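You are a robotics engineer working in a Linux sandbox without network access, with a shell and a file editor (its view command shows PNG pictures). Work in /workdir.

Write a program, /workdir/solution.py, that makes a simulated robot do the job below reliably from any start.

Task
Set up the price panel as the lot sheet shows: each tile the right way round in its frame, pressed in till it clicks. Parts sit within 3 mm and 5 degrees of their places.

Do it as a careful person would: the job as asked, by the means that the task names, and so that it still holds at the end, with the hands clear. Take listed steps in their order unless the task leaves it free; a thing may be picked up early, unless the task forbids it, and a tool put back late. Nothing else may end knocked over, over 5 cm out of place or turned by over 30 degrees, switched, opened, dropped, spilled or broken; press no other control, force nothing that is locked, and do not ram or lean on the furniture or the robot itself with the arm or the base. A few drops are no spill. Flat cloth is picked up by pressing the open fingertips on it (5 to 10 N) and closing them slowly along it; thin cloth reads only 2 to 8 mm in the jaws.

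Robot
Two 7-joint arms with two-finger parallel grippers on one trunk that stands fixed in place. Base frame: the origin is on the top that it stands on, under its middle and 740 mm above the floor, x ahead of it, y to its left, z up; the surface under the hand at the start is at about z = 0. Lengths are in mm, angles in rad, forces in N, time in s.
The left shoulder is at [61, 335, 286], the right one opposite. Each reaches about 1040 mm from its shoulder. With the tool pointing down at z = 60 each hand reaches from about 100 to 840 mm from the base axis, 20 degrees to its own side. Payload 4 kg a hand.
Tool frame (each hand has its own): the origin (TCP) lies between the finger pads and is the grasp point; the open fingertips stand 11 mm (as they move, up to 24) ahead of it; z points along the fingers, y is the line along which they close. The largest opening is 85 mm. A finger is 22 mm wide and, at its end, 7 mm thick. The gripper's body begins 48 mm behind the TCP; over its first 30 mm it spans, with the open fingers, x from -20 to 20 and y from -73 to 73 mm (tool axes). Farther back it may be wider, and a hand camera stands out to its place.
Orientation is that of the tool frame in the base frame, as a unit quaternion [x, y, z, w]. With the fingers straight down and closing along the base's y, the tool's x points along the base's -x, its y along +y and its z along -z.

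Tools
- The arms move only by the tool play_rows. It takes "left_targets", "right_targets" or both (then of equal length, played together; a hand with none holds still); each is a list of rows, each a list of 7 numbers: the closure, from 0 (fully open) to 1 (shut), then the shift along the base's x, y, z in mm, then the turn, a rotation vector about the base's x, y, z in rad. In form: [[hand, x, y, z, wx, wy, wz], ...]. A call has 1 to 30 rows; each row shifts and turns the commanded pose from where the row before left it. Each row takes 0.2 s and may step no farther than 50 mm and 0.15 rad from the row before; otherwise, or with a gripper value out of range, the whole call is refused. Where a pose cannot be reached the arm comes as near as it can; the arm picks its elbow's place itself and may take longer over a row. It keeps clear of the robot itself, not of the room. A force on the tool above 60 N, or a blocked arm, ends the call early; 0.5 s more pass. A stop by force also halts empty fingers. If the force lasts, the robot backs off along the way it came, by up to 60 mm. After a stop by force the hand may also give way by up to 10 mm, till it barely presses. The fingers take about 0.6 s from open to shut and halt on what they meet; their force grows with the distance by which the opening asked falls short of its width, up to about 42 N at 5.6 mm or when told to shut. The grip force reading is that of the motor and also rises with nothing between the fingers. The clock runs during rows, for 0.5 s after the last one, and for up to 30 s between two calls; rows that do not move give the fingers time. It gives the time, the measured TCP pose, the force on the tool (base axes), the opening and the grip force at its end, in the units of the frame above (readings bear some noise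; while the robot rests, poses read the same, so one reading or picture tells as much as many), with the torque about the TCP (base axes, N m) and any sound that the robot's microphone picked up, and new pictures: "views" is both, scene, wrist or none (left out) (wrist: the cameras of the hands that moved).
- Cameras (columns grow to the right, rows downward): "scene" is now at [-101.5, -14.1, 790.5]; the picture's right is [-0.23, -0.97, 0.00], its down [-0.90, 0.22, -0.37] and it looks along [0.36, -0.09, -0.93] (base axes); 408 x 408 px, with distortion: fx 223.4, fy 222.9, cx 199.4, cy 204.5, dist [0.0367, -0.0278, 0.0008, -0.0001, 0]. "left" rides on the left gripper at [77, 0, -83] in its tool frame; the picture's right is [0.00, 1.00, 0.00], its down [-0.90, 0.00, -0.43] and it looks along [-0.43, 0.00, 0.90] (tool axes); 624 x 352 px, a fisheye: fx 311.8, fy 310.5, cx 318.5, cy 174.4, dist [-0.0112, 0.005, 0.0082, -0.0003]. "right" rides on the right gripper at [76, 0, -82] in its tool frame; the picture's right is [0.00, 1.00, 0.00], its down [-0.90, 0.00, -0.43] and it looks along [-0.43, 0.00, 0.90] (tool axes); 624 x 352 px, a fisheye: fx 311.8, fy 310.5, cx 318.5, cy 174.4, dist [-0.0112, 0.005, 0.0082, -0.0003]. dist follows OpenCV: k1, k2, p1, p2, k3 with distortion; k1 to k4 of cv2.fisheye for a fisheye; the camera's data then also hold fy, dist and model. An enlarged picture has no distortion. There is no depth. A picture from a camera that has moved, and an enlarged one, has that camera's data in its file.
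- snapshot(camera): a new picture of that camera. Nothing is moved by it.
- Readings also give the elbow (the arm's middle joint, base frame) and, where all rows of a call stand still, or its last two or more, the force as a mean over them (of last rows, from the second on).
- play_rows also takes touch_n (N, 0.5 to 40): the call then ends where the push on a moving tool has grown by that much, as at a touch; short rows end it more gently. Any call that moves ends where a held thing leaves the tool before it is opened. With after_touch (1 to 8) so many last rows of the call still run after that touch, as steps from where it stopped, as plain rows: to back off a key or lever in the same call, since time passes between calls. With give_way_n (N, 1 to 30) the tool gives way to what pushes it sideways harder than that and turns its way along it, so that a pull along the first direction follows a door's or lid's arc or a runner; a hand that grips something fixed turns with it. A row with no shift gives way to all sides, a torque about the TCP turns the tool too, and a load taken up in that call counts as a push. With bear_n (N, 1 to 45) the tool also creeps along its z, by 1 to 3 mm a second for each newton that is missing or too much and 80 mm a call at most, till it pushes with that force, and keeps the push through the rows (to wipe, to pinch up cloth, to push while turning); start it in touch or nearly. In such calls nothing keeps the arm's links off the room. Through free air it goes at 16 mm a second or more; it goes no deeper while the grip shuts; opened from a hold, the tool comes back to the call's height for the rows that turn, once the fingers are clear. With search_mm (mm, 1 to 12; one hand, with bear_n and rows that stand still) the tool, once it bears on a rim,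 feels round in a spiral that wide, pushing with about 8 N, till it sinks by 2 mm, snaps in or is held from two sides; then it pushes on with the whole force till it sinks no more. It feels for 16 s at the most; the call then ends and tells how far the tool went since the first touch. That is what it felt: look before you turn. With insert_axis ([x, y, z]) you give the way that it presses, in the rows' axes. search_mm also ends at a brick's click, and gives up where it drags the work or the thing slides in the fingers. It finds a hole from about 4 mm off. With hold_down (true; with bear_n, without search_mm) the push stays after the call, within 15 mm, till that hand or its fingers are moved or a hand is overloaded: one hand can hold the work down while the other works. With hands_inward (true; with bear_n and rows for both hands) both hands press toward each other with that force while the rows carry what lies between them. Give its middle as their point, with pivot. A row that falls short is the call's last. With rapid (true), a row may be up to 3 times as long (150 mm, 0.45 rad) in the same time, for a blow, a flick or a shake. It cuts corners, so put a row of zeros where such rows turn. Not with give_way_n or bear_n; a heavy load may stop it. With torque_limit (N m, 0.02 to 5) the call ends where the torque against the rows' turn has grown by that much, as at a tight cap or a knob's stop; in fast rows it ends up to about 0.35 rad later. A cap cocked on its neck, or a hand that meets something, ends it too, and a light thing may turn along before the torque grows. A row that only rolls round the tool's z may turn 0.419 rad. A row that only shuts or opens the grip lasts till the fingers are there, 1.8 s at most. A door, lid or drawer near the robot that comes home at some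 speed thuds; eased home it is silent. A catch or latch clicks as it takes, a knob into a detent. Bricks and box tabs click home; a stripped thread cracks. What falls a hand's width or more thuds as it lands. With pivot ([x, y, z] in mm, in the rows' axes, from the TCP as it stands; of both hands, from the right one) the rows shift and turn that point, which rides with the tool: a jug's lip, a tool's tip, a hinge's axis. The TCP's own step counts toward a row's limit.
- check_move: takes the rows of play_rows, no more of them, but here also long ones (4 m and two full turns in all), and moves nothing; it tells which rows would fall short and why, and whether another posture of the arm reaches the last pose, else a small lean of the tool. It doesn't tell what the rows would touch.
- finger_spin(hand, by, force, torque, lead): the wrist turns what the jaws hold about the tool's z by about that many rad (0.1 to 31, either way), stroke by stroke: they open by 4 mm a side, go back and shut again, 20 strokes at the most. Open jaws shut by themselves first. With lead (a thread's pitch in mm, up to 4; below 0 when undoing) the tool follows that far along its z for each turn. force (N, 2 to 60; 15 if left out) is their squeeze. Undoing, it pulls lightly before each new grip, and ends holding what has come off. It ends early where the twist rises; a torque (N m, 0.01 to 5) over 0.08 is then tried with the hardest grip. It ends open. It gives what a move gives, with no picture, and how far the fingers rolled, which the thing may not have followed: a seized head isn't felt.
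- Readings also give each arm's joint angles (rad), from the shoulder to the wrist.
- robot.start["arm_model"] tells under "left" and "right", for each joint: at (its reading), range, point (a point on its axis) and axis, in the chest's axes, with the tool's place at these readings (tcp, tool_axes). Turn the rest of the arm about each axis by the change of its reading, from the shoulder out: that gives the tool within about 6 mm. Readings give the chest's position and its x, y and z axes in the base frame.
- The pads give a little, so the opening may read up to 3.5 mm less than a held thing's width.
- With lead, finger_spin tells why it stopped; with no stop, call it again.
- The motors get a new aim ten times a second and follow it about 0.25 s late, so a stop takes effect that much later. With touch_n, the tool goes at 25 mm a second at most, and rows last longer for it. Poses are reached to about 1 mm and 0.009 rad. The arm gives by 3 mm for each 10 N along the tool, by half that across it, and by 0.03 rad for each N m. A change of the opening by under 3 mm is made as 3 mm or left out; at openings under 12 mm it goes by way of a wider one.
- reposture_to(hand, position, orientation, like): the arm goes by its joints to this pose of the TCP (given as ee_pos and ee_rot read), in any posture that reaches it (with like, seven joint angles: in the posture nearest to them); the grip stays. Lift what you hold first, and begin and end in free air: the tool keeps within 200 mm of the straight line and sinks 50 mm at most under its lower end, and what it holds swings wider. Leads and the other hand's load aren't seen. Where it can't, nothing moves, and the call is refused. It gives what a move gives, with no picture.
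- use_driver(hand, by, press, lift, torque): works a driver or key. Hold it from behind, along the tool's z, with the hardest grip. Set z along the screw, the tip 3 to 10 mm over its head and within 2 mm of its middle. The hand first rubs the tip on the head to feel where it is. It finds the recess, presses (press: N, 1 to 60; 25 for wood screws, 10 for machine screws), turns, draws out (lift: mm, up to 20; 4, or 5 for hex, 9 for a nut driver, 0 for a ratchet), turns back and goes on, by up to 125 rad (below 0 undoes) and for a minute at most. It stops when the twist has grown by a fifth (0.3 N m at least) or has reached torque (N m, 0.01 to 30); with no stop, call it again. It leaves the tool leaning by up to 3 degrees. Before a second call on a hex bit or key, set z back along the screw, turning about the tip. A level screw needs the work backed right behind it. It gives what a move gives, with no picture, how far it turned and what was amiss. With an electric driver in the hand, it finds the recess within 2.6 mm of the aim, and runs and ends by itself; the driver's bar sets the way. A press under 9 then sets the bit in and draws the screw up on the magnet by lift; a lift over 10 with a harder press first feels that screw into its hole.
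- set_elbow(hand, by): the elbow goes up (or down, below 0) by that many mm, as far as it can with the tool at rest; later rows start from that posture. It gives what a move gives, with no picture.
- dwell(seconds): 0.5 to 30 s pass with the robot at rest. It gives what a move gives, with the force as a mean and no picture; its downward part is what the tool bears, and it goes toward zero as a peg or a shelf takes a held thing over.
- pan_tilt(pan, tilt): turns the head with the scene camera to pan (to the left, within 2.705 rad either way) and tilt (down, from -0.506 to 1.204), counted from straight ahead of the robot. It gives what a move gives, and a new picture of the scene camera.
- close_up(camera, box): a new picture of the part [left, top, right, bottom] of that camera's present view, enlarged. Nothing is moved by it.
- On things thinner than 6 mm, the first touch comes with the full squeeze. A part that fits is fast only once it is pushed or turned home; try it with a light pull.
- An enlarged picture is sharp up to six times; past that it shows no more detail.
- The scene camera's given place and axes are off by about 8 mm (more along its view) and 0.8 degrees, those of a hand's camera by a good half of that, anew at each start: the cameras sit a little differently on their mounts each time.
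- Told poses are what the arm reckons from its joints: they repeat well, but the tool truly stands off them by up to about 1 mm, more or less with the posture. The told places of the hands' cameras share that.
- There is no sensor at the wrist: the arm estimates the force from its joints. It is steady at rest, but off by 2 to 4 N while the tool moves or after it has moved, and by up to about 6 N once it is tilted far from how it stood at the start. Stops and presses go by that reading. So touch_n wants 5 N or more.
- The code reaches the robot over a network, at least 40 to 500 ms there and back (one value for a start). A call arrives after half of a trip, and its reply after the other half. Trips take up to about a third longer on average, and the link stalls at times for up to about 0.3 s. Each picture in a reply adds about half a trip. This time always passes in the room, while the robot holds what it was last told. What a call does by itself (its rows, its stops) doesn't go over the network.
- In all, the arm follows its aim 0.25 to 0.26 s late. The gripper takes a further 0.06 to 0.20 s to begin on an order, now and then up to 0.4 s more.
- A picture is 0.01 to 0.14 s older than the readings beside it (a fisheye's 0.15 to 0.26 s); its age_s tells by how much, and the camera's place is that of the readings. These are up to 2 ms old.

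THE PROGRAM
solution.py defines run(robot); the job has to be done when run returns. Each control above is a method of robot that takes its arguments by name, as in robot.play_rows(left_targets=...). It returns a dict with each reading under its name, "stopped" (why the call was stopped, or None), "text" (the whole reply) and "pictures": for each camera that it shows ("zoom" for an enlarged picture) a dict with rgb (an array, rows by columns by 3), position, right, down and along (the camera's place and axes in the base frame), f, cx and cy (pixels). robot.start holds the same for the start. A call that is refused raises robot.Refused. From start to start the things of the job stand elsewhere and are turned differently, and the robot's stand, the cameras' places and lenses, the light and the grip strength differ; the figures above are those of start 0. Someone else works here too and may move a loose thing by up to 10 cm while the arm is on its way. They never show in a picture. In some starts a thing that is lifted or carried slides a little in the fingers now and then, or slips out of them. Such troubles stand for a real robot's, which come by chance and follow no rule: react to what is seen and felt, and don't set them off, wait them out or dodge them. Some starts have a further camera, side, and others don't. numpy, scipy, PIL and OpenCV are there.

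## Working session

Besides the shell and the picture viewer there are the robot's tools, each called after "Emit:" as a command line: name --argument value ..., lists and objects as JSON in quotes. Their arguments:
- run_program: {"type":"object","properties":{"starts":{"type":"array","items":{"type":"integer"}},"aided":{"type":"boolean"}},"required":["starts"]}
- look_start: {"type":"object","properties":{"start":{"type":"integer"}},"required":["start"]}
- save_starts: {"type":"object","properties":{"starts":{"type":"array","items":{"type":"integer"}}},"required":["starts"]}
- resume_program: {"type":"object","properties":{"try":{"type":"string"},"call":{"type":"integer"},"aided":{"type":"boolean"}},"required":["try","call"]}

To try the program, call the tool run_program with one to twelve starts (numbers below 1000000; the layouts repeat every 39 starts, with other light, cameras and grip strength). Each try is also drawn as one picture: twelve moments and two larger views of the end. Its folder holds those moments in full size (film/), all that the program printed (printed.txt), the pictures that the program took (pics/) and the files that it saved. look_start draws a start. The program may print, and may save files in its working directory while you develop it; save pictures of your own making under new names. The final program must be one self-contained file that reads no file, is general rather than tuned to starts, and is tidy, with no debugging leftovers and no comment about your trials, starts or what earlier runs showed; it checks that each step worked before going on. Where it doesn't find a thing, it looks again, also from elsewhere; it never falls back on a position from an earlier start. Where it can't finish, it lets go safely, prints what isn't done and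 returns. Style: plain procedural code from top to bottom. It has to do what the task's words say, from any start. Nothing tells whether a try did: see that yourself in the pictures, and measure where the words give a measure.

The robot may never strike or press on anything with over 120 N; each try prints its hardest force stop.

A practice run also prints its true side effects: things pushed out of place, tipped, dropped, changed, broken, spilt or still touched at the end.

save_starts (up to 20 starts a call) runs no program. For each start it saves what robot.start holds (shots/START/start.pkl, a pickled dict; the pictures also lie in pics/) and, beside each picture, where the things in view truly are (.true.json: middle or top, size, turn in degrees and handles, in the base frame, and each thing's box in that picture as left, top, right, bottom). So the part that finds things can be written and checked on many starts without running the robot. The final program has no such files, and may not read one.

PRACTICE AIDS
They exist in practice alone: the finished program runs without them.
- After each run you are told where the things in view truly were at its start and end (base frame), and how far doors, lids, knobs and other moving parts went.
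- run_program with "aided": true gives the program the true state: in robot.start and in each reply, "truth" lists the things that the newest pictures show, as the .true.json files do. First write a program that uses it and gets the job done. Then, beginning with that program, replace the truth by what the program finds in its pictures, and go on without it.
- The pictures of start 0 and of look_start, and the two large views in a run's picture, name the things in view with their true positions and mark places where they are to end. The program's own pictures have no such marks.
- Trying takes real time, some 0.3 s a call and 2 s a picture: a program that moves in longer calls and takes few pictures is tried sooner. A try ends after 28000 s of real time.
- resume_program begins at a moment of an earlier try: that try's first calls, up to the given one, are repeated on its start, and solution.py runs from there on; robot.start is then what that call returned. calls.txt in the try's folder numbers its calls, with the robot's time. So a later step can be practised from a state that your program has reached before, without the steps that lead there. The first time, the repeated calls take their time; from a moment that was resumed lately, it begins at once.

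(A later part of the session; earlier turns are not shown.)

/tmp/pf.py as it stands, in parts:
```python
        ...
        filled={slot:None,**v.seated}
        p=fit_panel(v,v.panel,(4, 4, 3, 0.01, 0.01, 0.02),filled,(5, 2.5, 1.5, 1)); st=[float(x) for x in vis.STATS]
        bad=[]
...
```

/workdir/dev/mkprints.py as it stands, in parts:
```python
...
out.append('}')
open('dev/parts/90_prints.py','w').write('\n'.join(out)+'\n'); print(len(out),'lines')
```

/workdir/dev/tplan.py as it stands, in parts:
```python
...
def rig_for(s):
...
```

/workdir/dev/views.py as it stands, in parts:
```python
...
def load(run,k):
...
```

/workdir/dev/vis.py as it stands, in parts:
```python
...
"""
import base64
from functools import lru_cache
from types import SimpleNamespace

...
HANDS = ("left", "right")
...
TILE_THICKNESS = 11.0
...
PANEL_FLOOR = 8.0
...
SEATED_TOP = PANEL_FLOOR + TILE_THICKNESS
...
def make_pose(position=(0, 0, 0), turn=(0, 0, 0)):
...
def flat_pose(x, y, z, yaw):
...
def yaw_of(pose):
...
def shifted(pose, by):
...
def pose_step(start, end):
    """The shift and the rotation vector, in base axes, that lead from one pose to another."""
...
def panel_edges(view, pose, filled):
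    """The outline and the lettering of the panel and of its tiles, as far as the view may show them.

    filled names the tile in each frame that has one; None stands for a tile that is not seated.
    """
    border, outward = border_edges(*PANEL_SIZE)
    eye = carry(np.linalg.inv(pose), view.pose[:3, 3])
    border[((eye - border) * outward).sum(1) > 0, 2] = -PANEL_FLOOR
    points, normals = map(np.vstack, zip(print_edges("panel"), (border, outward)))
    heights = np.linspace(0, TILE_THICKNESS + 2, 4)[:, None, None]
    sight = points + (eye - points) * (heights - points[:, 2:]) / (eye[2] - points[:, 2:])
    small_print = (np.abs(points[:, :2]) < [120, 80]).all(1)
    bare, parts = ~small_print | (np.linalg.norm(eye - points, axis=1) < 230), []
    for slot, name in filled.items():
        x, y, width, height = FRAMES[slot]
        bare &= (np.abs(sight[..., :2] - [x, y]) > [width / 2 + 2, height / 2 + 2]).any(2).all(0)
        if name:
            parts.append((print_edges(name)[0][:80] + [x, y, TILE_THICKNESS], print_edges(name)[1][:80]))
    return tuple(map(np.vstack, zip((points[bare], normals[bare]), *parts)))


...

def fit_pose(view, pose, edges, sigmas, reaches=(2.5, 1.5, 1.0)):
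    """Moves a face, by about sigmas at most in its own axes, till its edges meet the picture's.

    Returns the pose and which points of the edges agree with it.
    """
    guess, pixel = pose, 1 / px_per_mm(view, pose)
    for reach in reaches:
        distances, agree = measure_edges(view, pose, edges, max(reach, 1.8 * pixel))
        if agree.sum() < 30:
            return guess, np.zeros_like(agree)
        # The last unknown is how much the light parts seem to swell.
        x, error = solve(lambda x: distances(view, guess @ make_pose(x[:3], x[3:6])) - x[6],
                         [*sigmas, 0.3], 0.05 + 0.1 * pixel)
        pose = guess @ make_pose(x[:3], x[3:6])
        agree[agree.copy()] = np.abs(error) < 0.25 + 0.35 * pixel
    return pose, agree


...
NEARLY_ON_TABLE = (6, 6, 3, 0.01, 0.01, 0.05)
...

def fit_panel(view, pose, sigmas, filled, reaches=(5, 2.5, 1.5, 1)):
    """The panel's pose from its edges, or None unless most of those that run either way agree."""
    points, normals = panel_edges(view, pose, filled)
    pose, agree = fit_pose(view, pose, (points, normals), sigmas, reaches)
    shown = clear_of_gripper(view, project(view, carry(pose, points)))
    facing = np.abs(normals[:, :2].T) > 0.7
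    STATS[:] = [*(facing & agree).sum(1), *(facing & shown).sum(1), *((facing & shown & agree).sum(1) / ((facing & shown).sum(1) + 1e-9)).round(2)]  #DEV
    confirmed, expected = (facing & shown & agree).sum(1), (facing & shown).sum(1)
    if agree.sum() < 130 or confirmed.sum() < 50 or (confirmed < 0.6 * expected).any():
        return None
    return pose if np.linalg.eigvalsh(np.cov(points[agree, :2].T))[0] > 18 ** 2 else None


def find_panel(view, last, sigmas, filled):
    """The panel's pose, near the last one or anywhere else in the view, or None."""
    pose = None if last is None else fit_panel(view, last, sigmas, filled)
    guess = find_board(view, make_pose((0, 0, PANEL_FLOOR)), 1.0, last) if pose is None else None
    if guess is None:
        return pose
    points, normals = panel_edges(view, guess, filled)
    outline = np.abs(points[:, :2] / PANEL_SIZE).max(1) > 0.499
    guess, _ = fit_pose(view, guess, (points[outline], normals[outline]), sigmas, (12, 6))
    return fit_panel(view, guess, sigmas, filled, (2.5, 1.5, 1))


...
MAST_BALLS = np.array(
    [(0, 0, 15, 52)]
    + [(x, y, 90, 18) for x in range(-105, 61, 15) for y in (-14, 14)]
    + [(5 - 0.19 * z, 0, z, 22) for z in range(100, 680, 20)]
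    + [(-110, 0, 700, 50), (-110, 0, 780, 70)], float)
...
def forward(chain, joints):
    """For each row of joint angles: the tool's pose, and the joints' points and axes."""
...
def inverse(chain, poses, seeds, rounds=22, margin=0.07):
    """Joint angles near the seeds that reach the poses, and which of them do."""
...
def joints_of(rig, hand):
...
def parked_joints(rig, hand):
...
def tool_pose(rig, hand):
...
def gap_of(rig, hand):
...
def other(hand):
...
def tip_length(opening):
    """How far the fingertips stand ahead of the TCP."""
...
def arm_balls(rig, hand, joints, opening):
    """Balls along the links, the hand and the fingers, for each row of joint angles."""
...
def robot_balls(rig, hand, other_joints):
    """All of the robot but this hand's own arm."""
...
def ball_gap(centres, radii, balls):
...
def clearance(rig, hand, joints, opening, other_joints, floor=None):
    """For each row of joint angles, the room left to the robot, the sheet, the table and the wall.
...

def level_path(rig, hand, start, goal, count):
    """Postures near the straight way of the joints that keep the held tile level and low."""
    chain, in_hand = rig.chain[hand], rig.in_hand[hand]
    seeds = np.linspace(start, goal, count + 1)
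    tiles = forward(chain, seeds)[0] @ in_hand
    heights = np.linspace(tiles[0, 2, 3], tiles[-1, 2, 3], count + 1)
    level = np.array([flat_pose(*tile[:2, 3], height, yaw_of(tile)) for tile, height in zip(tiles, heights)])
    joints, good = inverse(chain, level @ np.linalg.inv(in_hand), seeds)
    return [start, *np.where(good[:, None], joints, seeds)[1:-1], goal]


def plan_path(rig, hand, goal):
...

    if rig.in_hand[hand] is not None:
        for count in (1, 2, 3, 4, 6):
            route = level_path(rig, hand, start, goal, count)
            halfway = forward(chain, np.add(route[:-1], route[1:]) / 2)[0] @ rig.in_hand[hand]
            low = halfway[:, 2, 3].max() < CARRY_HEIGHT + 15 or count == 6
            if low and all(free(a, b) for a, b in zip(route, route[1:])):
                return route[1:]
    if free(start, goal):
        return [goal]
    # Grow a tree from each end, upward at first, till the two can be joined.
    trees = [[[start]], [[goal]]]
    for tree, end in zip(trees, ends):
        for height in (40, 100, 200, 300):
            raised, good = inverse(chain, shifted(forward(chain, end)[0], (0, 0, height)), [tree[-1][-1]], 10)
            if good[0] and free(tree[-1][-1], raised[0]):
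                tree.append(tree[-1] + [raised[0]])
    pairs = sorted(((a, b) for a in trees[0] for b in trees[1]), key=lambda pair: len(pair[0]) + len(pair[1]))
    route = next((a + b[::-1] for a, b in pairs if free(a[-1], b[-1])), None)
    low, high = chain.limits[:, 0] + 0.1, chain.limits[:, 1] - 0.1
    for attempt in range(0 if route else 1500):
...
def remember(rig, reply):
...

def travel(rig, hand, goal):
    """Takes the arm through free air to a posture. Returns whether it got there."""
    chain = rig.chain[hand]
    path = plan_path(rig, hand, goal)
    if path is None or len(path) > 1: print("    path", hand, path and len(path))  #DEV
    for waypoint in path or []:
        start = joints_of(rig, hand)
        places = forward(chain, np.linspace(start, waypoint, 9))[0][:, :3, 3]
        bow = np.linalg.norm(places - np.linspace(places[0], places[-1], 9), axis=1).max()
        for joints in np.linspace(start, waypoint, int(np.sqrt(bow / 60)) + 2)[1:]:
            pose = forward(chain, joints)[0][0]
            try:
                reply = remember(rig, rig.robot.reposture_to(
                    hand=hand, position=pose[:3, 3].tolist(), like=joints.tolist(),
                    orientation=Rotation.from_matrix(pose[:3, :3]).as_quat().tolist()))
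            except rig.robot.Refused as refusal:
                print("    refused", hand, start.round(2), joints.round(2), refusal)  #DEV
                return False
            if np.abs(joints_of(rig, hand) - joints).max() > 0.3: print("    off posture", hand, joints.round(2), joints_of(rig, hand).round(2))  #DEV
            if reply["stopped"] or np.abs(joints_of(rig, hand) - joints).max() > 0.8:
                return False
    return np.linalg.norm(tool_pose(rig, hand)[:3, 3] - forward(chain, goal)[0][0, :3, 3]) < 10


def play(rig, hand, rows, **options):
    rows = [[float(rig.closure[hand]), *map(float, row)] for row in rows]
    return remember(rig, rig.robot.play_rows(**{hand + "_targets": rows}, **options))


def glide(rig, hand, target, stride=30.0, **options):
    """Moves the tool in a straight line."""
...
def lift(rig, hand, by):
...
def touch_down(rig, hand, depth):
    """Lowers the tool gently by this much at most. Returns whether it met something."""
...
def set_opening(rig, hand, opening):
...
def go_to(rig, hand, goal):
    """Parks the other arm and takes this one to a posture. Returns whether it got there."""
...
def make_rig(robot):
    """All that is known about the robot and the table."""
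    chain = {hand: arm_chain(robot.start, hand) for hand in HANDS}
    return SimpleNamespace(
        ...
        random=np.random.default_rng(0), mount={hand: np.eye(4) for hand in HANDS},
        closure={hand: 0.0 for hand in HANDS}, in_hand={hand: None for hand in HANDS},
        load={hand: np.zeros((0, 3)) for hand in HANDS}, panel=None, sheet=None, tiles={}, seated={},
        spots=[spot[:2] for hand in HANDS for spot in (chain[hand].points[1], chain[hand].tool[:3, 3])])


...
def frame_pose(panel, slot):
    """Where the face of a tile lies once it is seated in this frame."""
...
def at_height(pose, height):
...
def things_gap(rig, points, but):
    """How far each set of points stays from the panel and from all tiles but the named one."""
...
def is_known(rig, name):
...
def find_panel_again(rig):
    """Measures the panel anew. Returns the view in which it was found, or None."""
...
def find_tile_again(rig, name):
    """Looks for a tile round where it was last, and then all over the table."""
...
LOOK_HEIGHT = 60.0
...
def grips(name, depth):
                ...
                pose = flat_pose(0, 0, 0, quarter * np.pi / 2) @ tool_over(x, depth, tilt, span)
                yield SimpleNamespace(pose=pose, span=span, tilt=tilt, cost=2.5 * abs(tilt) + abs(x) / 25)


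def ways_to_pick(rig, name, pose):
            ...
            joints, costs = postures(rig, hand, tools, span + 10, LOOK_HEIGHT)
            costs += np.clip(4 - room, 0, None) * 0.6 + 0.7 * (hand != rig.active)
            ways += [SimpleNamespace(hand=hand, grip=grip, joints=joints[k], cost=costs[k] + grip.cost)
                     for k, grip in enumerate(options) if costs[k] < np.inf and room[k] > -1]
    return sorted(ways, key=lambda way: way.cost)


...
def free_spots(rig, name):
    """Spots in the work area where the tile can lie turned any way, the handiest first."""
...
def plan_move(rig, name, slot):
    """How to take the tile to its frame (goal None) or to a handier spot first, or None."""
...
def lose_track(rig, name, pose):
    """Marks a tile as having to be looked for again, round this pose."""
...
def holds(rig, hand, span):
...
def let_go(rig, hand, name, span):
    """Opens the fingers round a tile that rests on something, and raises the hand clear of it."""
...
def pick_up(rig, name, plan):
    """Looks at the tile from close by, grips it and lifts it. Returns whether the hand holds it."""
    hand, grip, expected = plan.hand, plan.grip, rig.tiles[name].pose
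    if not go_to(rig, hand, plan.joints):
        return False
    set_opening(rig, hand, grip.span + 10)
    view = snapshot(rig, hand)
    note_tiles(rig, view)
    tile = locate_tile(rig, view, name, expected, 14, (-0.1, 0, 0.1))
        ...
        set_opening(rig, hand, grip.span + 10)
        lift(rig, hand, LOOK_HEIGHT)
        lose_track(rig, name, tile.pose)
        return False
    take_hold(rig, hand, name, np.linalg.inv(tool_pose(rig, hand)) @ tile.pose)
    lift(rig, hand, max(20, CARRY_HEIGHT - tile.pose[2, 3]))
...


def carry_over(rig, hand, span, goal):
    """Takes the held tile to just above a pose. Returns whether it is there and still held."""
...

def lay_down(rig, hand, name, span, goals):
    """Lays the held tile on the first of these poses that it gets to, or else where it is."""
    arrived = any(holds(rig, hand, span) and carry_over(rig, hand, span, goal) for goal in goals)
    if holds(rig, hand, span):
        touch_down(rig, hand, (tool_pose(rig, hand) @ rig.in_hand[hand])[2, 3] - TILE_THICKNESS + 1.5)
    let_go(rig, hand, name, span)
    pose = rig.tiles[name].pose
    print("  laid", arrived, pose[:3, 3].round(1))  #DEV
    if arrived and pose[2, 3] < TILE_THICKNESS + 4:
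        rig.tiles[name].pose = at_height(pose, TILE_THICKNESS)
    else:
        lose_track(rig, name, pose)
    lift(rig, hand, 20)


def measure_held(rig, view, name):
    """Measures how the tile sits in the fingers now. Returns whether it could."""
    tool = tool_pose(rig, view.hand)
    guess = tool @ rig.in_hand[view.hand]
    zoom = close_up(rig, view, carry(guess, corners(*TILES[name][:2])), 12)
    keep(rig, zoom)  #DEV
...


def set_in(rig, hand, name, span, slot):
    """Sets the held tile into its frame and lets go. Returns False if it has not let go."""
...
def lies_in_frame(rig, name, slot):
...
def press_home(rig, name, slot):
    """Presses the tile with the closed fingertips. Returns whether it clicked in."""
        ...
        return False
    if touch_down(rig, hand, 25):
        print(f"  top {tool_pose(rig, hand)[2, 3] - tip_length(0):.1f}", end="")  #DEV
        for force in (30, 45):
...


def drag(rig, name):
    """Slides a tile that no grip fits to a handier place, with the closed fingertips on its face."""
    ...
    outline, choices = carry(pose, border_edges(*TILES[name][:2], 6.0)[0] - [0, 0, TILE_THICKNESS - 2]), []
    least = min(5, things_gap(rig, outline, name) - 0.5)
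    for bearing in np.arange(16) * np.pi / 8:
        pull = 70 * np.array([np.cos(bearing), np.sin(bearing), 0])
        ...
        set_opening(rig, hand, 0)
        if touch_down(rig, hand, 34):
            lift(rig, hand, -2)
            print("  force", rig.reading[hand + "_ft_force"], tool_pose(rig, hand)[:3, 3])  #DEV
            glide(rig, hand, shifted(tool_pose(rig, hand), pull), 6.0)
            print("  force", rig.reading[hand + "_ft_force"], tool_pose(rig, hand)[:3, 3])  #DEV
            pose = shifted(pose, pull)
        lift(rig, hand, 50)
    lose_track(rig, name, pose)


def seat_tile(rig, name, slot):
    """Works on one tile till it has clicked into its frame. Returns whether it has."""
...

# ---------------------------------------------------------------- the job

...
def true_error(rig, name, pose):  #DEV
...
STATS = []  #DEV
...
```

```bash
cd /workdir && awk '$0 ~ /4[45][0-9]\.[0-9]|52[0-9]\.[0-9]/' runs/012_start10/calls.txt | cut -c1-250 | head -40; head -5 runs/012_start10/calls.txt | cut -c1-250
cat > /tmp/ref.py <<'E'
import sys; sys.path.insert(0,'/workdir/dev')
from tplan import *
np.set_printoptions(precision=2,suppress=True,linewidth=170)
rig=rig_for(10)
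a=np.array([ 1.24,1.06,-0.27,0.96,0.26,1.16,2.74]); b=np.array([0.69,0.05,-0.43,1.39,-0.34,0.88,0.88])
J=np.linspace(a,b,9)
c,r,tool=arm_balls(rig,'left',J,34)
print(tool[:,:3,3]); print('mast',ball_gap(c,r,MAST_BALLS)); print('all',ball_gap(c,r,robot_balls(rig,'left',parked_joints(rig,'right'))))
print(clearance(rig,'left',J,34,parked_joints(rig,'right'),19))
print(tool[-1])
E
python /tmp/ref.py
```

```text
247 442.4 s reposture_to
248 443.7 s play_rows
249 444.9 s dwell
250 445.1 s snapshot
251 450.5 s reposture_to
252 454.8 s reposture_to
253 456.7 s play_rows
286 524.4 s play_rows
287 525.3 s play_rows
288 528.4 s play_rows
289 529.6 s play_rows
1 1.4 s play_rows
2 2.9 s play_rows
3 4.0 s dwell
4 4.2 s snapshot
5 5.9 s dwell
[[ 203.67 -298.63   56.48]
 [ 217.93 -305.86  124.77]
 [ 231.07 -306.24  193.86]
 [ 241.89 -299.99  262.44]
 [ 249.29 -287.7   329.21]
 [ 252.41 -270.28  392.89]
 [ 250.64 -248.89  452.3 ]
 [ 243.71 -224.88  506.4 ]
 [ 231.69 -199.66  554.29]]
mast [159.81 181.59 202.07 220.95 231.47 226.45 216.49 203.87 189.12]
all [ 28.    45.36  47.05  50.43  56.96  69.55  86.77 107.11 129.72]
[ 28.    31.57  44.68  50.43  56.96  69.55  86.77 107.11 129.72]
[[  -0.34   -0.94    0.07  231.69]
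 [  -0.61    0.16   -0.77 -199.66]
 [   0.71   -0.31   -0.63  554.29]
 [   0.      0.      0.      1.  ]]
```

```bash
cd /workdir && sed -n '251,292p' runs/012_start10/calls.txt | paste - - - | cut -c1-200; grep -n -A3 "drag" runs/012_start19/printed.txt | cut -c1-200; ls runs/012_start10/film runs/012_start10/pics | head -30
```

```text
251 450.5 s reposture_to	252 454.8 s reposture_to	253 456.7 s play_rows
254 461.0 s play_rows	255 462.2 s play_rows	256 463.9 s reposture_to
257 465.4 s play_rows	258 466.6 s dwell	259 466.8 s snapshot
260 470.3 s reposture_to	261 472.2 s play_rows	262 476.5 s play_rows
263 477.8 s play_rows	264 480.2 s reposture_to	265 482.5 s play_rows
266 483.7 s dwell	267 483.8 s snapshot	268 487.3 s reposture_to
269 489.0 s play_rows	270 493.3 s play_rows	271 494.5 s play_rows
272 496.3 s reposture_to	273 497.8 s play_rows	274 498.9 s dwell
275 499.1 s snapshot	276 502.6 s reposture_to	277 504.3 s play_rows
278 508.6 s play_rows	279 509.7 s play_rows	280 511.4 s reposture_to
281 513.2 s play_rows	282 514.3 s dwell	283 514.5 s snapshot
284 518.2 s reposture_to	285 519.9 s play_rows	286 524.4 s play_rows
287 525.3 s play_rows	288 528.4 s play_rows	289 529.6 s play_rows
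290 531.6 s reposture_to	291 533.1 s play_rows	292 534.3 s dwell
40:  drag 13.153056076660036 left [-70.   0.   0.]
41-    path left 2
42-  look left at [912. -12.  11.] cost 0.9 t=140.9
43-[v13]  found [908.8 -11.2  11. ] [ 0. -0.  1.] ERR [0.8, 0.8, -0.0] -0.6 tilt 0
--
45:  drag 12.908719742939054 left [-70.   0.   0.]
46-  force [0.5, -0.5, 1.1] [888.8  28.1  35. ]
47-  force [0.8, 0.6, 2.0] [819.7  28.9  35.1]
48-  look left at [839. -11.  11.] cost 1.0 t=163.6
runs/012_start10/film:
00_0s.png
01_27s.png
02_70s.png
03_95s.png
04_120s.png
05_170s.png
06_214s.png
07_300s.png
08_377s.png
09_467s.png
10_644s.png
11_689s.png

runs/012_start10/pics:
000_left.json
000_left.png
000_right.json
000_right.png
000_scene.json
000_scene.png
000_side.json
000_side.png
004_left.json
004_left.png
007_right.json
007_right.png
013_left.json
013_left.png
017_left.json
```

```bash
cd /workdir && python - <<'E'
import re
def sub(f,a,b,n=1):
    p='dev/parts/'+f; s=open(p).read(); assert s.count(a)==n,(f,a,s.count(a)); open(p,'w').write(s.replace(a,b))
sub('00_head.py','import base64\n','import base64\nfrom collections import Counter\n')
sub('20_vision.py','''    border[((eye - border) * outward).sum(1) > 0, 2] = -PANEL_FLOOR
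''','''    # A side that faces the camera fades into its shadow about half way down.
    border[((eye - border) * outward).sum(1) > 0, 2] = -PANEL_FLOOR / 2
''')
sub('20_vision.py','def fit_pose(view, pose, edges, sigmas, reaches=(2.5, 1.5, 1.0)):','def fit_pose(view, pose, edges, sigmas, reaches=(2.5, 1.5, 1.0), slack=0.0):')
sub('20_vision.py','    Returns the pose and which points of the edges agree with it.\n','    Returns the pose and which points of the edges agree with it, given so much slack each.\n')
sub('20_vision.py','''        agree[agree.copy()] = np.abs(error) < 0.25 + 0.35 * pixel
''','''        agree[agree.copy()] = np.abs(error) < 0.25 + 0.35 * pixel + np.broadcast_to(slack, agree.shape)[agree]
''')
sub('20_vision.py','''    pose, agree = fit_pose(view, pose, (points, normals), sigmas, reaches)
    shown''','''    pose, agree = fit_pose(view, pose, (points, normals), sigmas, reaches, 0.7 * (points[:, 2] < 0))
    shown''')
sub('20_vision.py','filled, reaches=(5, 2.5, 1.5, 1)):','filled, reaches=(5, 2.5, 1.5, 1.5)):')
sub('20_vision.py','sigmas, filled, (2.5, 1.5, 1))','sigmas, filled, (2.5, 1.5, 1.5))')

s=open('dev/parts/30_arms.py').read()
a=s.index('def level_path('); b=s.index('    if free(start, goal):')
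s=s[:a]+'''def way_checker(rig, hand, start, goal):
    """A test of whether a straight move of the joints, on the way from start to goal, is free."""
    ends, opening, other_joints = np.array([start, goal]), gap_of(rig, hand), joints_of(rig, other(hand))
    room_at_ends = clearance(rig, hand, ends, opening, other_joints, SEATED_TOP)

    def free(a, b):
        way = np.linspace(a, b, int(np.abs(b - a)[:6].max() / 0.04 + abs(b - a)[6] / 0.15) + 2)
        wanted = (room_at_ends - 3 + 25 * np.abs(way[:, None] - ends).max(2)).min(1).clip(None, 22)
        return (clearance(rig, hand, way, opening, other_joints, SEATED_TOP) >= wanted).all()

    return free


def plan_carry(rig, hand, goal):
    """Postures that lead to the goal and keep the held tile level and low, or None."""
    chain, in_hand, start = rig.chain[hand], rig.in_hand[hand], joints_of(rig, hand)
    free = way_checker(rig, hand, start, goal)
    for attempt, count in enumerate([1, 2, 3, 4] + 30 * [6, 9]):
        bow = rig.random.normal(0, [1, 0.7, 1, 1, 1, 0.7, 3]) * 0.06 * np.sqrt(max(0, attempt - 5))
        seeds = np.linspace(start, goal, count + 1) + np.sin(np.linspace(0, np.pi, count + 1))[:, None] * bow
        tiles = forward(chain, seeds)[0] @ in_hand
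        heights = np.linspace(tiles[0, 2, 3], tiles[-1, 2, 3], count + 1)
        level = np.array([flat_pose(*tile[:2, 3], height, yaw_of(tile)) for tile, height in zip(tiles, heights)])
        route, good = inverse(chain, level @ np.linalg.inv(in_hand), seeds)
        route = np.array([start, *route[1:-1][good[1:-1]], goal])
        halfway = forward(chain, (route[:-1] + route[1:]) / 2)[0] @ in_hand
        low = halfway[:, 2, 3].max() < heights.max() + 12 + attempt
        if low and all(free(a, b) for a, b in zip(route, route[1:])):
            if attempt > 5: print("    carry attempt", attempt)  #DEV
            return list(route[1:])
    return None


def plan_path(rig, hand, goal):
    """Postures that lead the empty hand to the goal by straight moves of the joints, or None."""
    chain, start = rig.chain[hand], joints_of(rig, hand)
    free = way_checker(rig, hand, start, goal)
'''+s[b:]
s=s.replace('for tree, end in zip(trees, ends):','for tree, end in zip(trees, (start, goal)):')
a=s.index('def travel('); b=s.index('def play(')
s=s[:a]+'''def move_joints(rig, hand, joints, splits=2):
    """Moves the joints straight to a posture, in halves if that is refused. Returns whether they did."""
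    start, pose = joints_of(rig, hand), forward(rig.chain[hand], joints)[0][0]
    try:
        reply = remember(rig, rig.robot.reposture_to(
            hand=hand, position=pose[:3, 3].tolist(), like=joints.tolist(),
            orientation=Rotation.from_matrix(pose[:3, :3]).as_quat().tolist()))
    except rig.robot.Refused as refusal:
        print("    refused", hand, start.round(2), joints.round(2), refusal)  #DEV
        return splits > 0 and all(move_joints(rig, hand, part, splits - 1) for part in ((start + joints) / 2, joints))
    if np.abs(joints_of(rig, hand) - joints).max() > 0.3: print("    off posture", hand, joints.round(2), joints_of(rig, hand).round(2))  #DEV
    return not reply["stopped"] and np.abs(joints_of(rig, hand) - joints).max() < 0.8


def travel(rig, hand, goal):
    """Takes the arm through free air to a posture. Returns whether it got there."""
    chain = rig.chain[hand]
    path = plan_path(rig, hand, goal) if rig.in_hand[hand] is None else plan_carry(rig, hand, goal)
    if path is None or len(path) > 4: print("    path", hand, path and len(path), rig.in_hand[hand] is not None)  #DEV
    for waypoint in path or []:
        start = joints_of(rig, hand)
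        places = forward(chain, np.linspace(start, waypoint, 9))[0][:, :3, 3]
        bow = np.linalg.norm(places - np.linspace(places[0], places[-1], 9), axis=1).max()
        parts = np.linspace(start, waypoint, int(np.sqrt(bow / 60)) + 2)[1:]
        if not all(move_joints(rig, hand, joints) for joints in parts):
            return False
    return np.linalg.norm(tool_pose(rig, hand)[:3, 3] - forward(chain, goal)[0][0, :3, 3]) < 10


'''+s[b:]
s=s.replace('panel=None, sheet=None, tiles={}, seated={},\n','panel=None, sheet=None, tiles={}, seated={},\n        clicked_in=set(), setbacks=Counter(),\n')
open('dev/parts/30_arms.py','w').write(s)

sub('50_plan.py','yield SimpleNamespace(pose=pose, span=span, tilt=tilt, cost=2.5 * abs(tilt) + abs(x) / 25)','yield SimpleNamespace(pose=pose, span=span, quarter=quarter, tilt=tilt,\n                                      cost=2.5 * abs(tilt) + abs(x) / 25)')
sub('50_plan.py','''0.7 * (hand != rig.active)
''','''0.7 * (hand != rig.active)
            costs += [2 * rig.setbacks[name, hand, grip.quarter] for grip in options]
''')
sub('60_job.py','''    if not go_to(rig, hand, plan.joints):
        return False
    set_opening(rig, hand, grip.span + 10)
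''','''    if not go_to(rig, hand, plan.joints):
        rig.setbacks[name, hand, grip.quarter] += 1
        return False
    set_opening(rig, hand, grip.span + 10)
''')
sub('60_job.py','''        lift(rig, hand, LOOK_HEIGHT)
        lose_track(rig, name, tile.pose)
''','''        lift(rig, hand, LOOK_HEIGHT)
        rig.setbacks[name, hand, grip.quarter] += 0.5
        lose_track(rig, name, tile.pose)
''')
sub('60_job.py','''    if touch_down(rig, hand, 25):
''','''    if touch_down(rig, hand, 25) and tool_pose(rig, hand)[2, 3] - tip_length(0) < SEATED_TOP + 6:
''')
sub('60_job.py','''    least = min(5, things_gap(rig, outline, name) - 0.5)
''','''    least = np.clip(things_gap(rig, outline, name) - 0.5, 0.5, 5)
''')
sub('60_job.py','''        if touch_down(rig, hand, 34):
            lift(rig, hand, -2)
            print("  force", rig.reading[hand + "_ft_force"], tool_pose(rig, hand)[:3, 3])  #DEV
            glide(rig, hand, shifted(tool_pose(rig, hand), pull), 6.0)
            print("  force", rig.reading[hand + "_ft_force"], tool_pose(rig, hand)[:3, 3])  #DEV
            pose = shifted(pose, pull)
        lift(rig, hand, 50)
''','''        # A leaning hand is soft, so it may bear on the tile without a touch being felt.
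        if touch_down(rig, hand, 32):
            lift(rig, hand, -2)
        print("  force", rig.reading[hand + "_ft_force"], tool_pose(rig, hand)[:3, 3])  #DEV
        glide(rig, hand, shifted(tool_pose(rig, hand), pull), 6.0)
        print("  force", rig.reading[hand + "_ft_force"], tool_pose(rig, hand)[:3, 3])  #DEV
        pose = shifted(pose, pull)
        lift(rig, hand, 50)
''')
s=open('dev/parts/60_job.py').read()
a=s.index('def seat_tile('); b=s.index('# ---------------------------------------------------------------- the job')
s=s[:a]+'''def move_tile(rig, name, slot, plan):
    """Picks the tile up and lets go of it in its frame, on a handier spot, or else back on the table."""
    origin, hand, span = rig.tiles[name].pose, plan.hand, plan.grip.span
    may_go_back = origin[2, 3] < TILE_THICKNESS + 2 or lies_in_frame(rig, name, slot)
    if not pick_up(rig, name, plan):
        return
    rig.clicked_in.discard(name)
    if plan.goal is None and set_in(rig, hand, name, span, slot):
        return
    goals = [goal for goal in (plan.goal, origin if may_go_back else None) if goal is not None]
    goals += [flat_pose(x, y, TILE_THICKNESS, yaw_of(origin)) for x, y, _ in free_spots(rig, name)[:3]]
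    if lay_down(rig, hand, name, span, goals) is not plan.goal or plan.goal is None:
        rig.setbacks[name, hand, plan.grip.quarter] += 1
    if plan.goal is None and is_known(rig, name):
        find_panel_again(rig)


def seat_tile(rig, name, slot):
    """Works on one tile till it has clicked into its frame. Returns whether it has."""
    rig.clicked, may_press = name in rig.clicked_in, True
    for _ in range(10):
        if not is_known(rig, name):
            find_tile_again(rig, name)
            if not is_known(rig, name):
                return False
            print("  found", rig.tiles[name].pose[:3, 3].round(1), rig.tiles[name].pose[:3, 2].round(2), true_error(rig, name, rig.tiles[name].pose))  #DEV
        if lies_in_frame(rig, name, slot) and may_press:
            if press_home(rig, name, slot):
                del rig.tiles[name]
                rig.seated[slot] = name
                rig.clicked_in.add(name)
                return True
            may_press = False
            lose_track(rig, name, rig.tiles[name].pose)
            continue
        plan = plan_move(rig, name, slot)
        print(f"{name} t={rig.reading['t']} at {rig.tiles[name].pose[:3, 3].round()}", plan and (plan.hand, plan.grip.span, plan.grip.tilt, round(plan.total, 1), plan.goal is not None and plan.goal[:2, 3].round()))  #DEV
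        rig.clicked, may_press = False, True
        if plan is None:
            drag(rig, name)
        else:
            move_tile(rig, name, slot, plan)
    return False


'''+s[b:]
a=s.index('def lay_down('); b=s.index('def measure_held(')
s=s[:a]+'''def lay_down(rig, hand, name, span, goals):
    """Lays the held tile on the first of these poses that it gets to, or else where it is.

    Returns that pose or None.
    """
    goal = next((goal for goal in goals if holds(rig, hand, span) and carry_over(rig, hand, span, goal)), None)
    if holds(rig, hand, span):
        touch_down(rig, hand, (tool_pose(rig, hand) @ rig.in_hand[hand])[2, 3] - TILE_THICKNESS + 1.5)
    let_go(rig, hand, name, span)
    pose = rig.tiles[name].pose
    print("  laid", goal is not None, pose[:3, 3].round(1))  #DEV
    if goal is not None and is_known(rig, name) and pose[2, 3] < TILE_THICKNESS + 4:
        rig.tiles[name].pose = at_height(pose, TILE_THICKNESS)
    else:
        lose_track(rig, name, pose)
    lift(rig, hand, 20)
    return goal


'''+s[b:]
open('dev/parts/60_job.py','w').write(s)
E
dev/build.sh dev/vis.py dev/parts/[0-9]* && python dev/hover.py 012_start10 12 28 36 47 && sed -i 's/(4, 4, 3, 0.01, 0.01, 0.02),filled,(5, 2.5, 1.5, 1))/NEARLY_ON_TABLE,filled)/' /tmp/pf.py && python /tmp/pf.py 011_start10 011_start27 011_start8 012_start10 012_start19 | cut -c1-150
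```

```text
12 True [279.0, 409.0, 115.0, 45.0, 0.95, 1.0] (array([-1.128,  0.815,  0.816]), array([-0.   ,  0.   , -0.007]))
28 True [276.0, 393.0, 115.0, 45.0, 0.9, 0.89] (array([-0.018,  1.027,  1.054]), array([ 0.001,  0.   , -0.001]))
36 True [278.0, 383.0, 115.0, 44.0, 0.95, 0.95] (array([0.324, 1.566, 0.926]), array([0.   , 0.001, 0.   ]))
47 True [328.0, 321.0, 266.0, 337.0, 1.0, 0.85] (array([-1.346,  1.243,  0.505]), array([-0.   , -0.007,  0.001]))
011_start10 16 slot 3 0 True [344.0, 511.0, 273.0, 400.0, 0.99, 0.95] []
011_start10 19 slot 5 1 True [322.0, 516.0, 260.0, 461.0, 0.96, 0.92] []
011_start10 22 slot 8 2 True [188.0, 179.0, 82.0, 129.0, 0.99, 1.0] [((0, 12), [71.0, 129.0, 0.83, 0.77]), ((0, -12), [95.0, 129.0, 0.8, 0.84]), ((0, 
011_start10 25 slot 10 3 True [381.0, 397.0, 316.0, 382.0, 0.92, 0.85] []
011_start10 28 slot 9 4 True [487.0, 605.0, 408.0, 589.0, 0.97, 0.85] []
011_start10 31 slot 7 5 True [303.0, 308.0, 285.0, 231.0, 0.81, 0.89] []
011_start10 34 slot 6 6 True [447.0, 555.0, 380.0, 574.0, 0.99, 0.89] []
011_start10 40 slot 6 6 True [451.0, 503.0, 374.0, 546.0, 1.0, 0.86] []
011_start10 43 slot 0 7 True [454.0, 533.0, 365.0, 375.0, 0.99, 0.9] []
011_start10 47 slot 0 7 True [464.0, 562.0, 368.0, 392.0, 0.99, 0.92] []
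011_start10 51 slot 0 7 True [466.0, 544.0, 366.0, 395.0, 0.99, 0.91] []
011_start10 55 slot 0 7 True [465.0, 559.0, 364.0, 402.0, 0.99, 0.93] []
011_start10 58 slot 1 7 True [368.0, 379.0, 327.0, 388.0, 0.93, 0.88] []
011_start10 62 slot 1 7 True [382.0, 373.0, 333.0, 389.0, 0.94, 0.86] []
011_start10 64 slot 1 7 True [398.0, 413.0, 354.0, 412.0, 0.92, 0.86] []
011_start10 68 slot 1 7 True [362.0, 380.0, 336.0, 388.0, 0.9, 0.88] []
011_start10 72 slot 1 7 True [367.0, 365.0, 335.0, 388.0, 0.91, 0.84] []
011_start10 75 slot 4 7 True [468.0, 703.0, 403.0, 659.0, 0.87, 0.8] []
011_start10 88 slot 1 9 False [68.0, 118.0, 331.0, 363.0, 0.19, 0.3] [((-23, 0), [279.0, 227.0, 0.94, 0.88])]
011_start10 92 slot 1 9 False [55.0, 110.0, 332.0, 362.0, 0.16, 0.27] [((-23, 0), [279.0, 228.0, 0.93, 0.87])]
011_start10 99 slot 1 9 True [358.0, 343.0, 335.0, 361.0, 0.92, 0.83] []
011_start10 112 slot 1 9 True [379.0, 379.0, 341.0, 394.0, 0.89, 0.88] []
011_start10 117 slot 1 9 True [353.0, 362.0, 344.0, 391.0, 0.88, 0.84] []
011_start27 21 slot 5 0 True [391.0, 579.0, 285.0, 494.0, 1.0, 0.93] []
011_start27 24 slot 0 1 True [377.0, 494.0, 326.0, 322.0, 0.99, 0.98] []
011_start27 27 slot 4 2 True [429.0, 481.0, 178.0, 134.0, 0.98, 0.98] []
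011_start27 30 slot 8 3 True [367.0, 416.0, 264.0, 325.0, 0.97, 0.88] []
011_start27 33 slot 9 4 True [296.0, 342.0, 198.0, 272.0, 0.96, 0.9] []
011_start27 36 slot 3 5 True [399.0, 550.0, 350.0, 548.0, 0.91, 0.8] []
011_start27 39 slot 2 6 True [359.0, 457.0, 150.0, 85.0, 1.0, 0.95] []
011_start27 42 slot 1 7 True [244.0, 266.0, 245.0, 300.0, 0.87, 0.77] []
011_start27 48 slot 1 7 True [347.0, 341.0, 287.0, 383.0, 0.95, 0.79] []
011_start27 53 slot 1 7 True [282.0, 297.0, 257.0, 332.0, 0.93, 0.76] []
011_start27 56 slot 10 7 True [176.0, 226.0, 150.0, 228.0, 0.69, 0.79] []
011_start27 59 slot 7 8 True [265.0, 230.0, 196.0, 167.0, 0.93, 0.87] []
011_start27 62 slot 6 9 True [248.0, 310.0, 171.0, 289.0, 0.95, 0.92] []
011_start27 70 slot 1 10 True [259.0, 182.0, 140.0, 40.0, 1.0, 0.85] []
011_start8 12 slot 0 0 True [326.0, 478.0, 301.0, 354.0, 0.98, 0.99] [((50, 0), [139.0, 76.0, 0.71, 0.86])]
011_start8 15 slot 2 1 True [328.0, 435.0, 165.0, 112.0, 1.0, 0.98] [((50, 0), [115.0, 29.0, 0.75, 1.0])]
011_start8 18 slot 1 2 True [348.0, 392.0, 282.0, 367.0, 0.99, 0.98] []
011_start8 21 slot 4 3 True [406.0, 488.0, 183.0, 135.0, 0.98, 0.97] []
011_start8 24 slot 8 4 True [221.0, 180.0, 81.0, 129.0, 0.99, 0.99] [((0, 12), [48.0, 122.0, 0.9, 0.94]), ((0, -12), [89.0, 129.0, 0.82, 0.88]), ((0, 
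011_start8 27 slot 5 5 True [385.0, 380.0, 225.0, 150.0, 0.97, 0.87] []
011_start8 30 slot 3 6 True [326.0, 500.0, 303.0, 472.0, 0.91, 0.84] []
011_start8 33 slot 10 7 True [162.0, 174.0, 162.0, 140.0, 0.86, 0.89] []
011_start8 36 slot 6 8 True [215.0, 265.0, 98.0, 178.0, 0.86, 0.98] []
011_start8 39 slot 9 9 True [289.0, 430.0, 219.0, 291.0, 0.95, 0.85] []
011_start8 43 slot 7 10 True [284.0, 390.0, 194.0, 355.0, 0.9, 0.83] []
012_start10 12 slot 1 0 True [279.0, 409.0, 115.0, 45.0, 0.95, 1.0] [((12, 0), [115.0, 57.0, 0.64, 0.88]), ((-12, 0), [115.0, 33.0, 0.76, 1.0])]
012_start10 16 slot 1 0 True [271.0, 395.0, 115.0, 45.0, 0.91, 1.0] [((-12, 0), [115.0, 33.0, 0.76, 1.0]), ((0, 12), [115.0, 43.0, 0.91, 0.72])]
012_start10 20 slot 1 0 True [276.0, 396.0, 115.0, 45.0, 0.91, 0.91] [((12, 0), [115.0, 57.0, 0.62, 0.88]), ((-12, 0), [115.0, 33.0, 0.71, 0.91])]
012_start10 28 slot 1 0 True [276.0, 393.0, 115.0, 45.0, 0.9, 0.89] [((-12, 0), [115.0, 33.0, 0.71, 1.0])]
012_start10 32 slot 1 0 True [275.0, 401.0, 115.0, 45.0, 0.92, 0.98] [((-12, 0), [115.0, 33.0, 0.77, 0.97])]
012_start10 36 slot 1 0 True [278.0, 383.0, 115.0, 44.0, 0.95, 0.95] [((-12, 0), [115.0, 32.0, 0.76, 1.0]), ((0, 12), [115.0, 42.0, 0.91, 0.62])]
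012_start10 47 slot 1 0 True [328.0, 321.0, 266.0, 337.0, 1.0, 0.85] []
012_start10 51 slot 2 1 True [500.0, 722.0, 416.0, 507.0, 0.81, 0.87] []
012_start19 11 slot 1 0 True [495.0, 457.0, 330.0, 476.0, 0.99, 0.87] []
012_start19 17 slot 2 1 True [347.0, 586.0, 261.0, 506.0, 0.98, 0.98] []
```

```bash
cd /workdir && cat > dev/pf.py <<'E'
import sys,glob; sys.path.insert(0,'/workdir/dev')
from views import *
import vis
rng=np.random.default_rng(0); tot=fail=fl=0
for run in sys.argv[1:]:
    n=len(glob.glob(f'runs/{run}/views/*.pkl'))
    for k in range(1,n+1):
        v=load(run,k)
        if v.fisheye is None or v.panel is None: continue
        held=[h for h in HANDS if v.in_hand[h] is not None]
        if not held: continue
        tile=v.tools[held[0]]@v.in_hand[held[0]]
        slot=int(np.argmin([np.linalg.norm(frame_pose(v.panel,s)[:2,3]-tile[:2,3]) for s in range(11)]))
        filled={slot:None,**v.seated}
        p=fit_panel(v,v.panel,NEARLY_ON_TABLE,filled); st=[float(x) for x in vis.STATS]; tot+=1
        if p is None: fail+=1; print(run,k,'FAIL',st); continue
        if min(st[4:])<0.75: print(run,k,'weak',st)
        bad=[]
        for d in [(4,3),(-4,-3),(8,0),(0,8),(-8,0),(0,-8),(12,0),(-12,0),(23,0),(-23,0),(50,0),(-50,0),(0,12),(0,-12),(0,30),(0,-30)]:
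            q=fit_panel(v,p@make_pose((*d,0)),NEARLY_ON_TABLE,filled)
            if q is not None:
                e=pose_step(frame_pose(p,slot),frame_pose(q,slot))
                if np.linalg.norm(e[0][:2])>1.2: bad.append((d,e[0].round(1).tolist(),e[1].round(2).tolist(),[float(x) for x in vis.STATS[2:]]))
            elif np.hypot(*d)<6: print(run,k,'no pull-in',d)
        for b in bad: print(run,k,'slot',slot,b); fl+=1
print(tot,'views',fail,'failed',fl,'false')
E
python dev/pf.py 011_start10 011_start27 011_start8 012_start10 012_start19 | cut -c1-170
```

```text
011_start10 16 no pull-in (4, 3)
011_start10 16 no pull-in (-4, -3)
011_start10 19 no pull-in (-4, -3)
011_start10 22 slot 8 ((0, 8), [8.1, 0.6, -0.1], [-0.0, -0.0, -0.0], [74.0, 129.0, 0.86, 0.81])
011_start10 22 slot 8 ((0, -8), [-5.8, -0.2, -0.1], [-0.0, 0.0, -0.0], [88.0, 129.0, 0.83, 0.92])
011_start10 22 slot 8 ((0, 12), [12.6, 0.1, -0.1], [0.0, 0.0, 0.0], [69.0, 129.0, 0.93, 0.78])
011_start10 22 slot 8 ((0, -12), [-9.8, -0.3, -0.2], [-0.0, -0.0, 0.0], [92.0, 129.0, 0.83, 0.81])
011_start10 22 slot 8 ((0, 30), [29.9, 0.3, 0.1], [0.0, 0.0, -0.0], [30.0, 122.0, 1.0, 0.73])
011_start10 22 slot 8 ((0, -30), [-29.7, -0.7, -0.2], [-0.0, 0.0, 0.0], [111.0, 129.0, 0.77, 0.8])
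011_start10 88 FAIL [68.0, 118.0, 331.0, 363.0, 0.19, 0.3]
011_start10 92 FAIL [55.0, 110.0, 332.0, 362.0, 0.16, 0.27]
011_start27 21 no pull-in (4, 3)
011_start27 21 no pull-in (-4, -3)
011_start27 30 no pull-in (-4, -3)
011_start27 42 no pull-in (-4, -3)
011_start27 53 no pull-in (-4, -3)
011_start27 56 weak [176.0, 226.0, 150.0, 228.0, 0.69, 0.79]
011_start8 12 slot 0 ((50, 0), [-0.2, -49.3, 0.2], [0.0, -0.0, -0.0], [139.0, 74.0, 0.63, 0.88])
011_start8 15 slot 2 ((50, 0), [0.1, -49.3, 0.0], [-0.0, 0.0, 0.0], [115.0, 29.0, 0.77, 1.0])
011_start8 18 no pull-in (-4, -3)
011_start8 24 slot 8 ((0, 8), [8.6, 0.7, -0.1], [-0.01, -0.0, 0.0], [72.0, 129.0, 0.85, 0.74])
011_start8 24 slot 8 ((0, -8), [-7.9, -0.6, -0.2], [0.0, 0.0, 0.0], [89.0, 129.0, 0.84, 0.92])
011_start8 24 slot 8 ((0, 12), [12.7, -0.4, -0.2], [0.0, 0.0, -0.0], [64.0, 125.0, 0.86, 0.78])
011_start8 24 slot 8 ((0, -12), [-8.7, -0.7, -0.1], [0.0, 0.0, -0.0], [90.0, 129.0, 0.83, 0.91])
011_start8 30 no pull-in (-4, -3)
012_start10 12 slot 1 ((4, 3), [0.2, -4.5, -0.6], [0.0, 0.0, -0.0], [115.0, 50.0, 0.96, 0.96])
012_start10 12 slot 1 ((8, 0), [0.1, -5.1, -0.7], [0.0, 0.0, -0.0], [115.0, 50.0, 0.97, 0.92])
012_start10 12 slot 1 ((12, 0), [0.2, -11.6, -0.2], [0.0, 0.0, 0.0], [115.0, 57.0, 0.61, 0.84])
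012_start10 12 slot 1 ((-12, 0), [-0.2, 11.8, 0.1], [0.0, -0.0, 0.0], [115.0, 33.0, 0.76, 1.0])
012_start10 12 slot 1 ((0, 12), [10.3, 0.9, -1.5], [0.0, -0.0, 0.0], [115.0, 43.0, 0.96, 0.7])
012_start10 16 slot 1 ((4, 3), [0.1, -4.7, -0.5], [0.0, 0.0, -0.0], [115.0, 49.0, 0.94, 0.94])
012_start10 16 slot 1 ((8, 0), [-0.1, -5.3, -0.4], [0.0, 0.0, -0.0], [115.0, 50.0, 0.93, 0.9])
012_start10 16 slot 1 ((12, 0), [0.4, -10.9, -0.3], [-0.0, 0.0, 0.0], [115.0, 56.0, 0.64, 0.87])
012_start10 16 slot 1 ((-12, 0), [-0.3, 11.8, 0.2], [0.0, -0.0, -0.0], [115.0, 33.0, 0.74, 1.0])
012_start10 16 slot 1 ((0, 12), [10.6, 1.2, -1.5], [0.0, -0.0, 0.0], [115.0, 43.0, 0.94, 0.67])
012_start10 20 slot 1 ((4, 3), [0.1, -4.8, -0.4], [0.0, 0.0, -0.0], [115.0, 51.0, 0.94, 0.94])
012_start10 20 slot 1 ((8, 0), [0.2, -5.4, -0.7], [0.0, 0.0, -0.0], [115.0, 51.0, 0.95, 0.96])
012_start10 20 slot 1 ((12, 0), [0.5, -10.9, -0.5], [0.0, 0.0, 0.0], [115.0, 57.0, 0.63, 0.86])
012_start10 20 slot 1 ((-12, 0), [-0.3, 11.8, 0.2], [0.0, -0.0, -0.0], [115.0, 33.0, 0.7, 0.91])
012_start10 20 slot 1 ((0, 12), [11.3, 1.2, -0.9], [-0.0, -0.0, 0.0], [115.0, 44.0, 0.95, 0.7])
012_start10 28 slot 1 ((4, 3), [0.1, -4.3, -0.4], [0.0, 0.0, 0.0], [115.0, 50.0, 0.85, 0.94])
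012_start10 28 slot 1 ((8, 0), [-0.1, -5.4, -0.8], [0.0, 0.0, -0.0], [115.0, 51.0, 0.86, 0.75])
012_start10 28 slot 1 ((-12, 0), [-0.3, 11.8, 0.2], [0.0, -0.0, 0.0], [115.0, 33.0, 0.72, 1.0])
012_start10 28 slot 1 ((0, 12), [10.7, 1.0, -1.4], [0.0, -0.0, 0.0], [115.0, 44.0, 0.92, 0.66])
012_start10 32 slot 1 ((4, 3), [0.1, -5.0, -0.2], [0.0, 0.0, -0.0], [115.0, 50.0, 0.95, 0.96])
012_start10 32 slot 1 ((8, 0), [0.0, -5.3, -0.5], [0.0, 0.0, -0.0], [115.0, 50.0, 0.93, 0.82])
012_start10 32 slot 1 ((12, 0), [0.2, -10.9, -0.4], [-0.0, 0.0, -0.0], [115.0, 56.0, 0.65, 0.87])
012_start10 32 slot 1 ((-12, 0), [-0.2, 11.8, 0.1], [0.0, -0.0, 0.0], [115.0, 33.0, 0.77, 0.94])
012_start10 32 slot 1 ((0, 12), [10.3, 0.9, -1.2], [-0.0, -0.01, 0.0], [115.0, 44.0, 0.96, 0.73])
012_start10 36 slot 1 ((4, 3), [0.1, -4.6, -0.5], [0.0, 0.0, 0.0], [115.0, 49.0, 0.97, 0.98])
012_start10 36 slot 1 ((8, 0), [0.2, -5.1, -1.1], [0.0, 0.0, -0.0], [115.0, 49.0, 0.96, 0.98])
012_start10 36 slot 1 ((-8, 0), [-0.2, 11.3, -0.9], [-0.0, 0.0, -0.0], [115.0, 33.0, 0.77, 0.94])
012_start10 36 slot 1 ((-12, 0), [-0.4, 11.7, 0.2], [0.0, -0.0, -0.0], [115.0, 32.0, 0.76, 1.0])
012_start10 36 slot 1 ((0, 12), [11.8, 0.8, -1.5], [-0.0, 0.0, 0.0], [115.0, 43.0, 0.98, 0.67])
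012_start10 47 no pull-in (4, 3)
012_start10 47 no pull-in (-4, -3)
012_start19 17 no pull-in (4, 3)
012_start19 17 no pull-in (-4, -3)
58 views 2 failed 41 false
```

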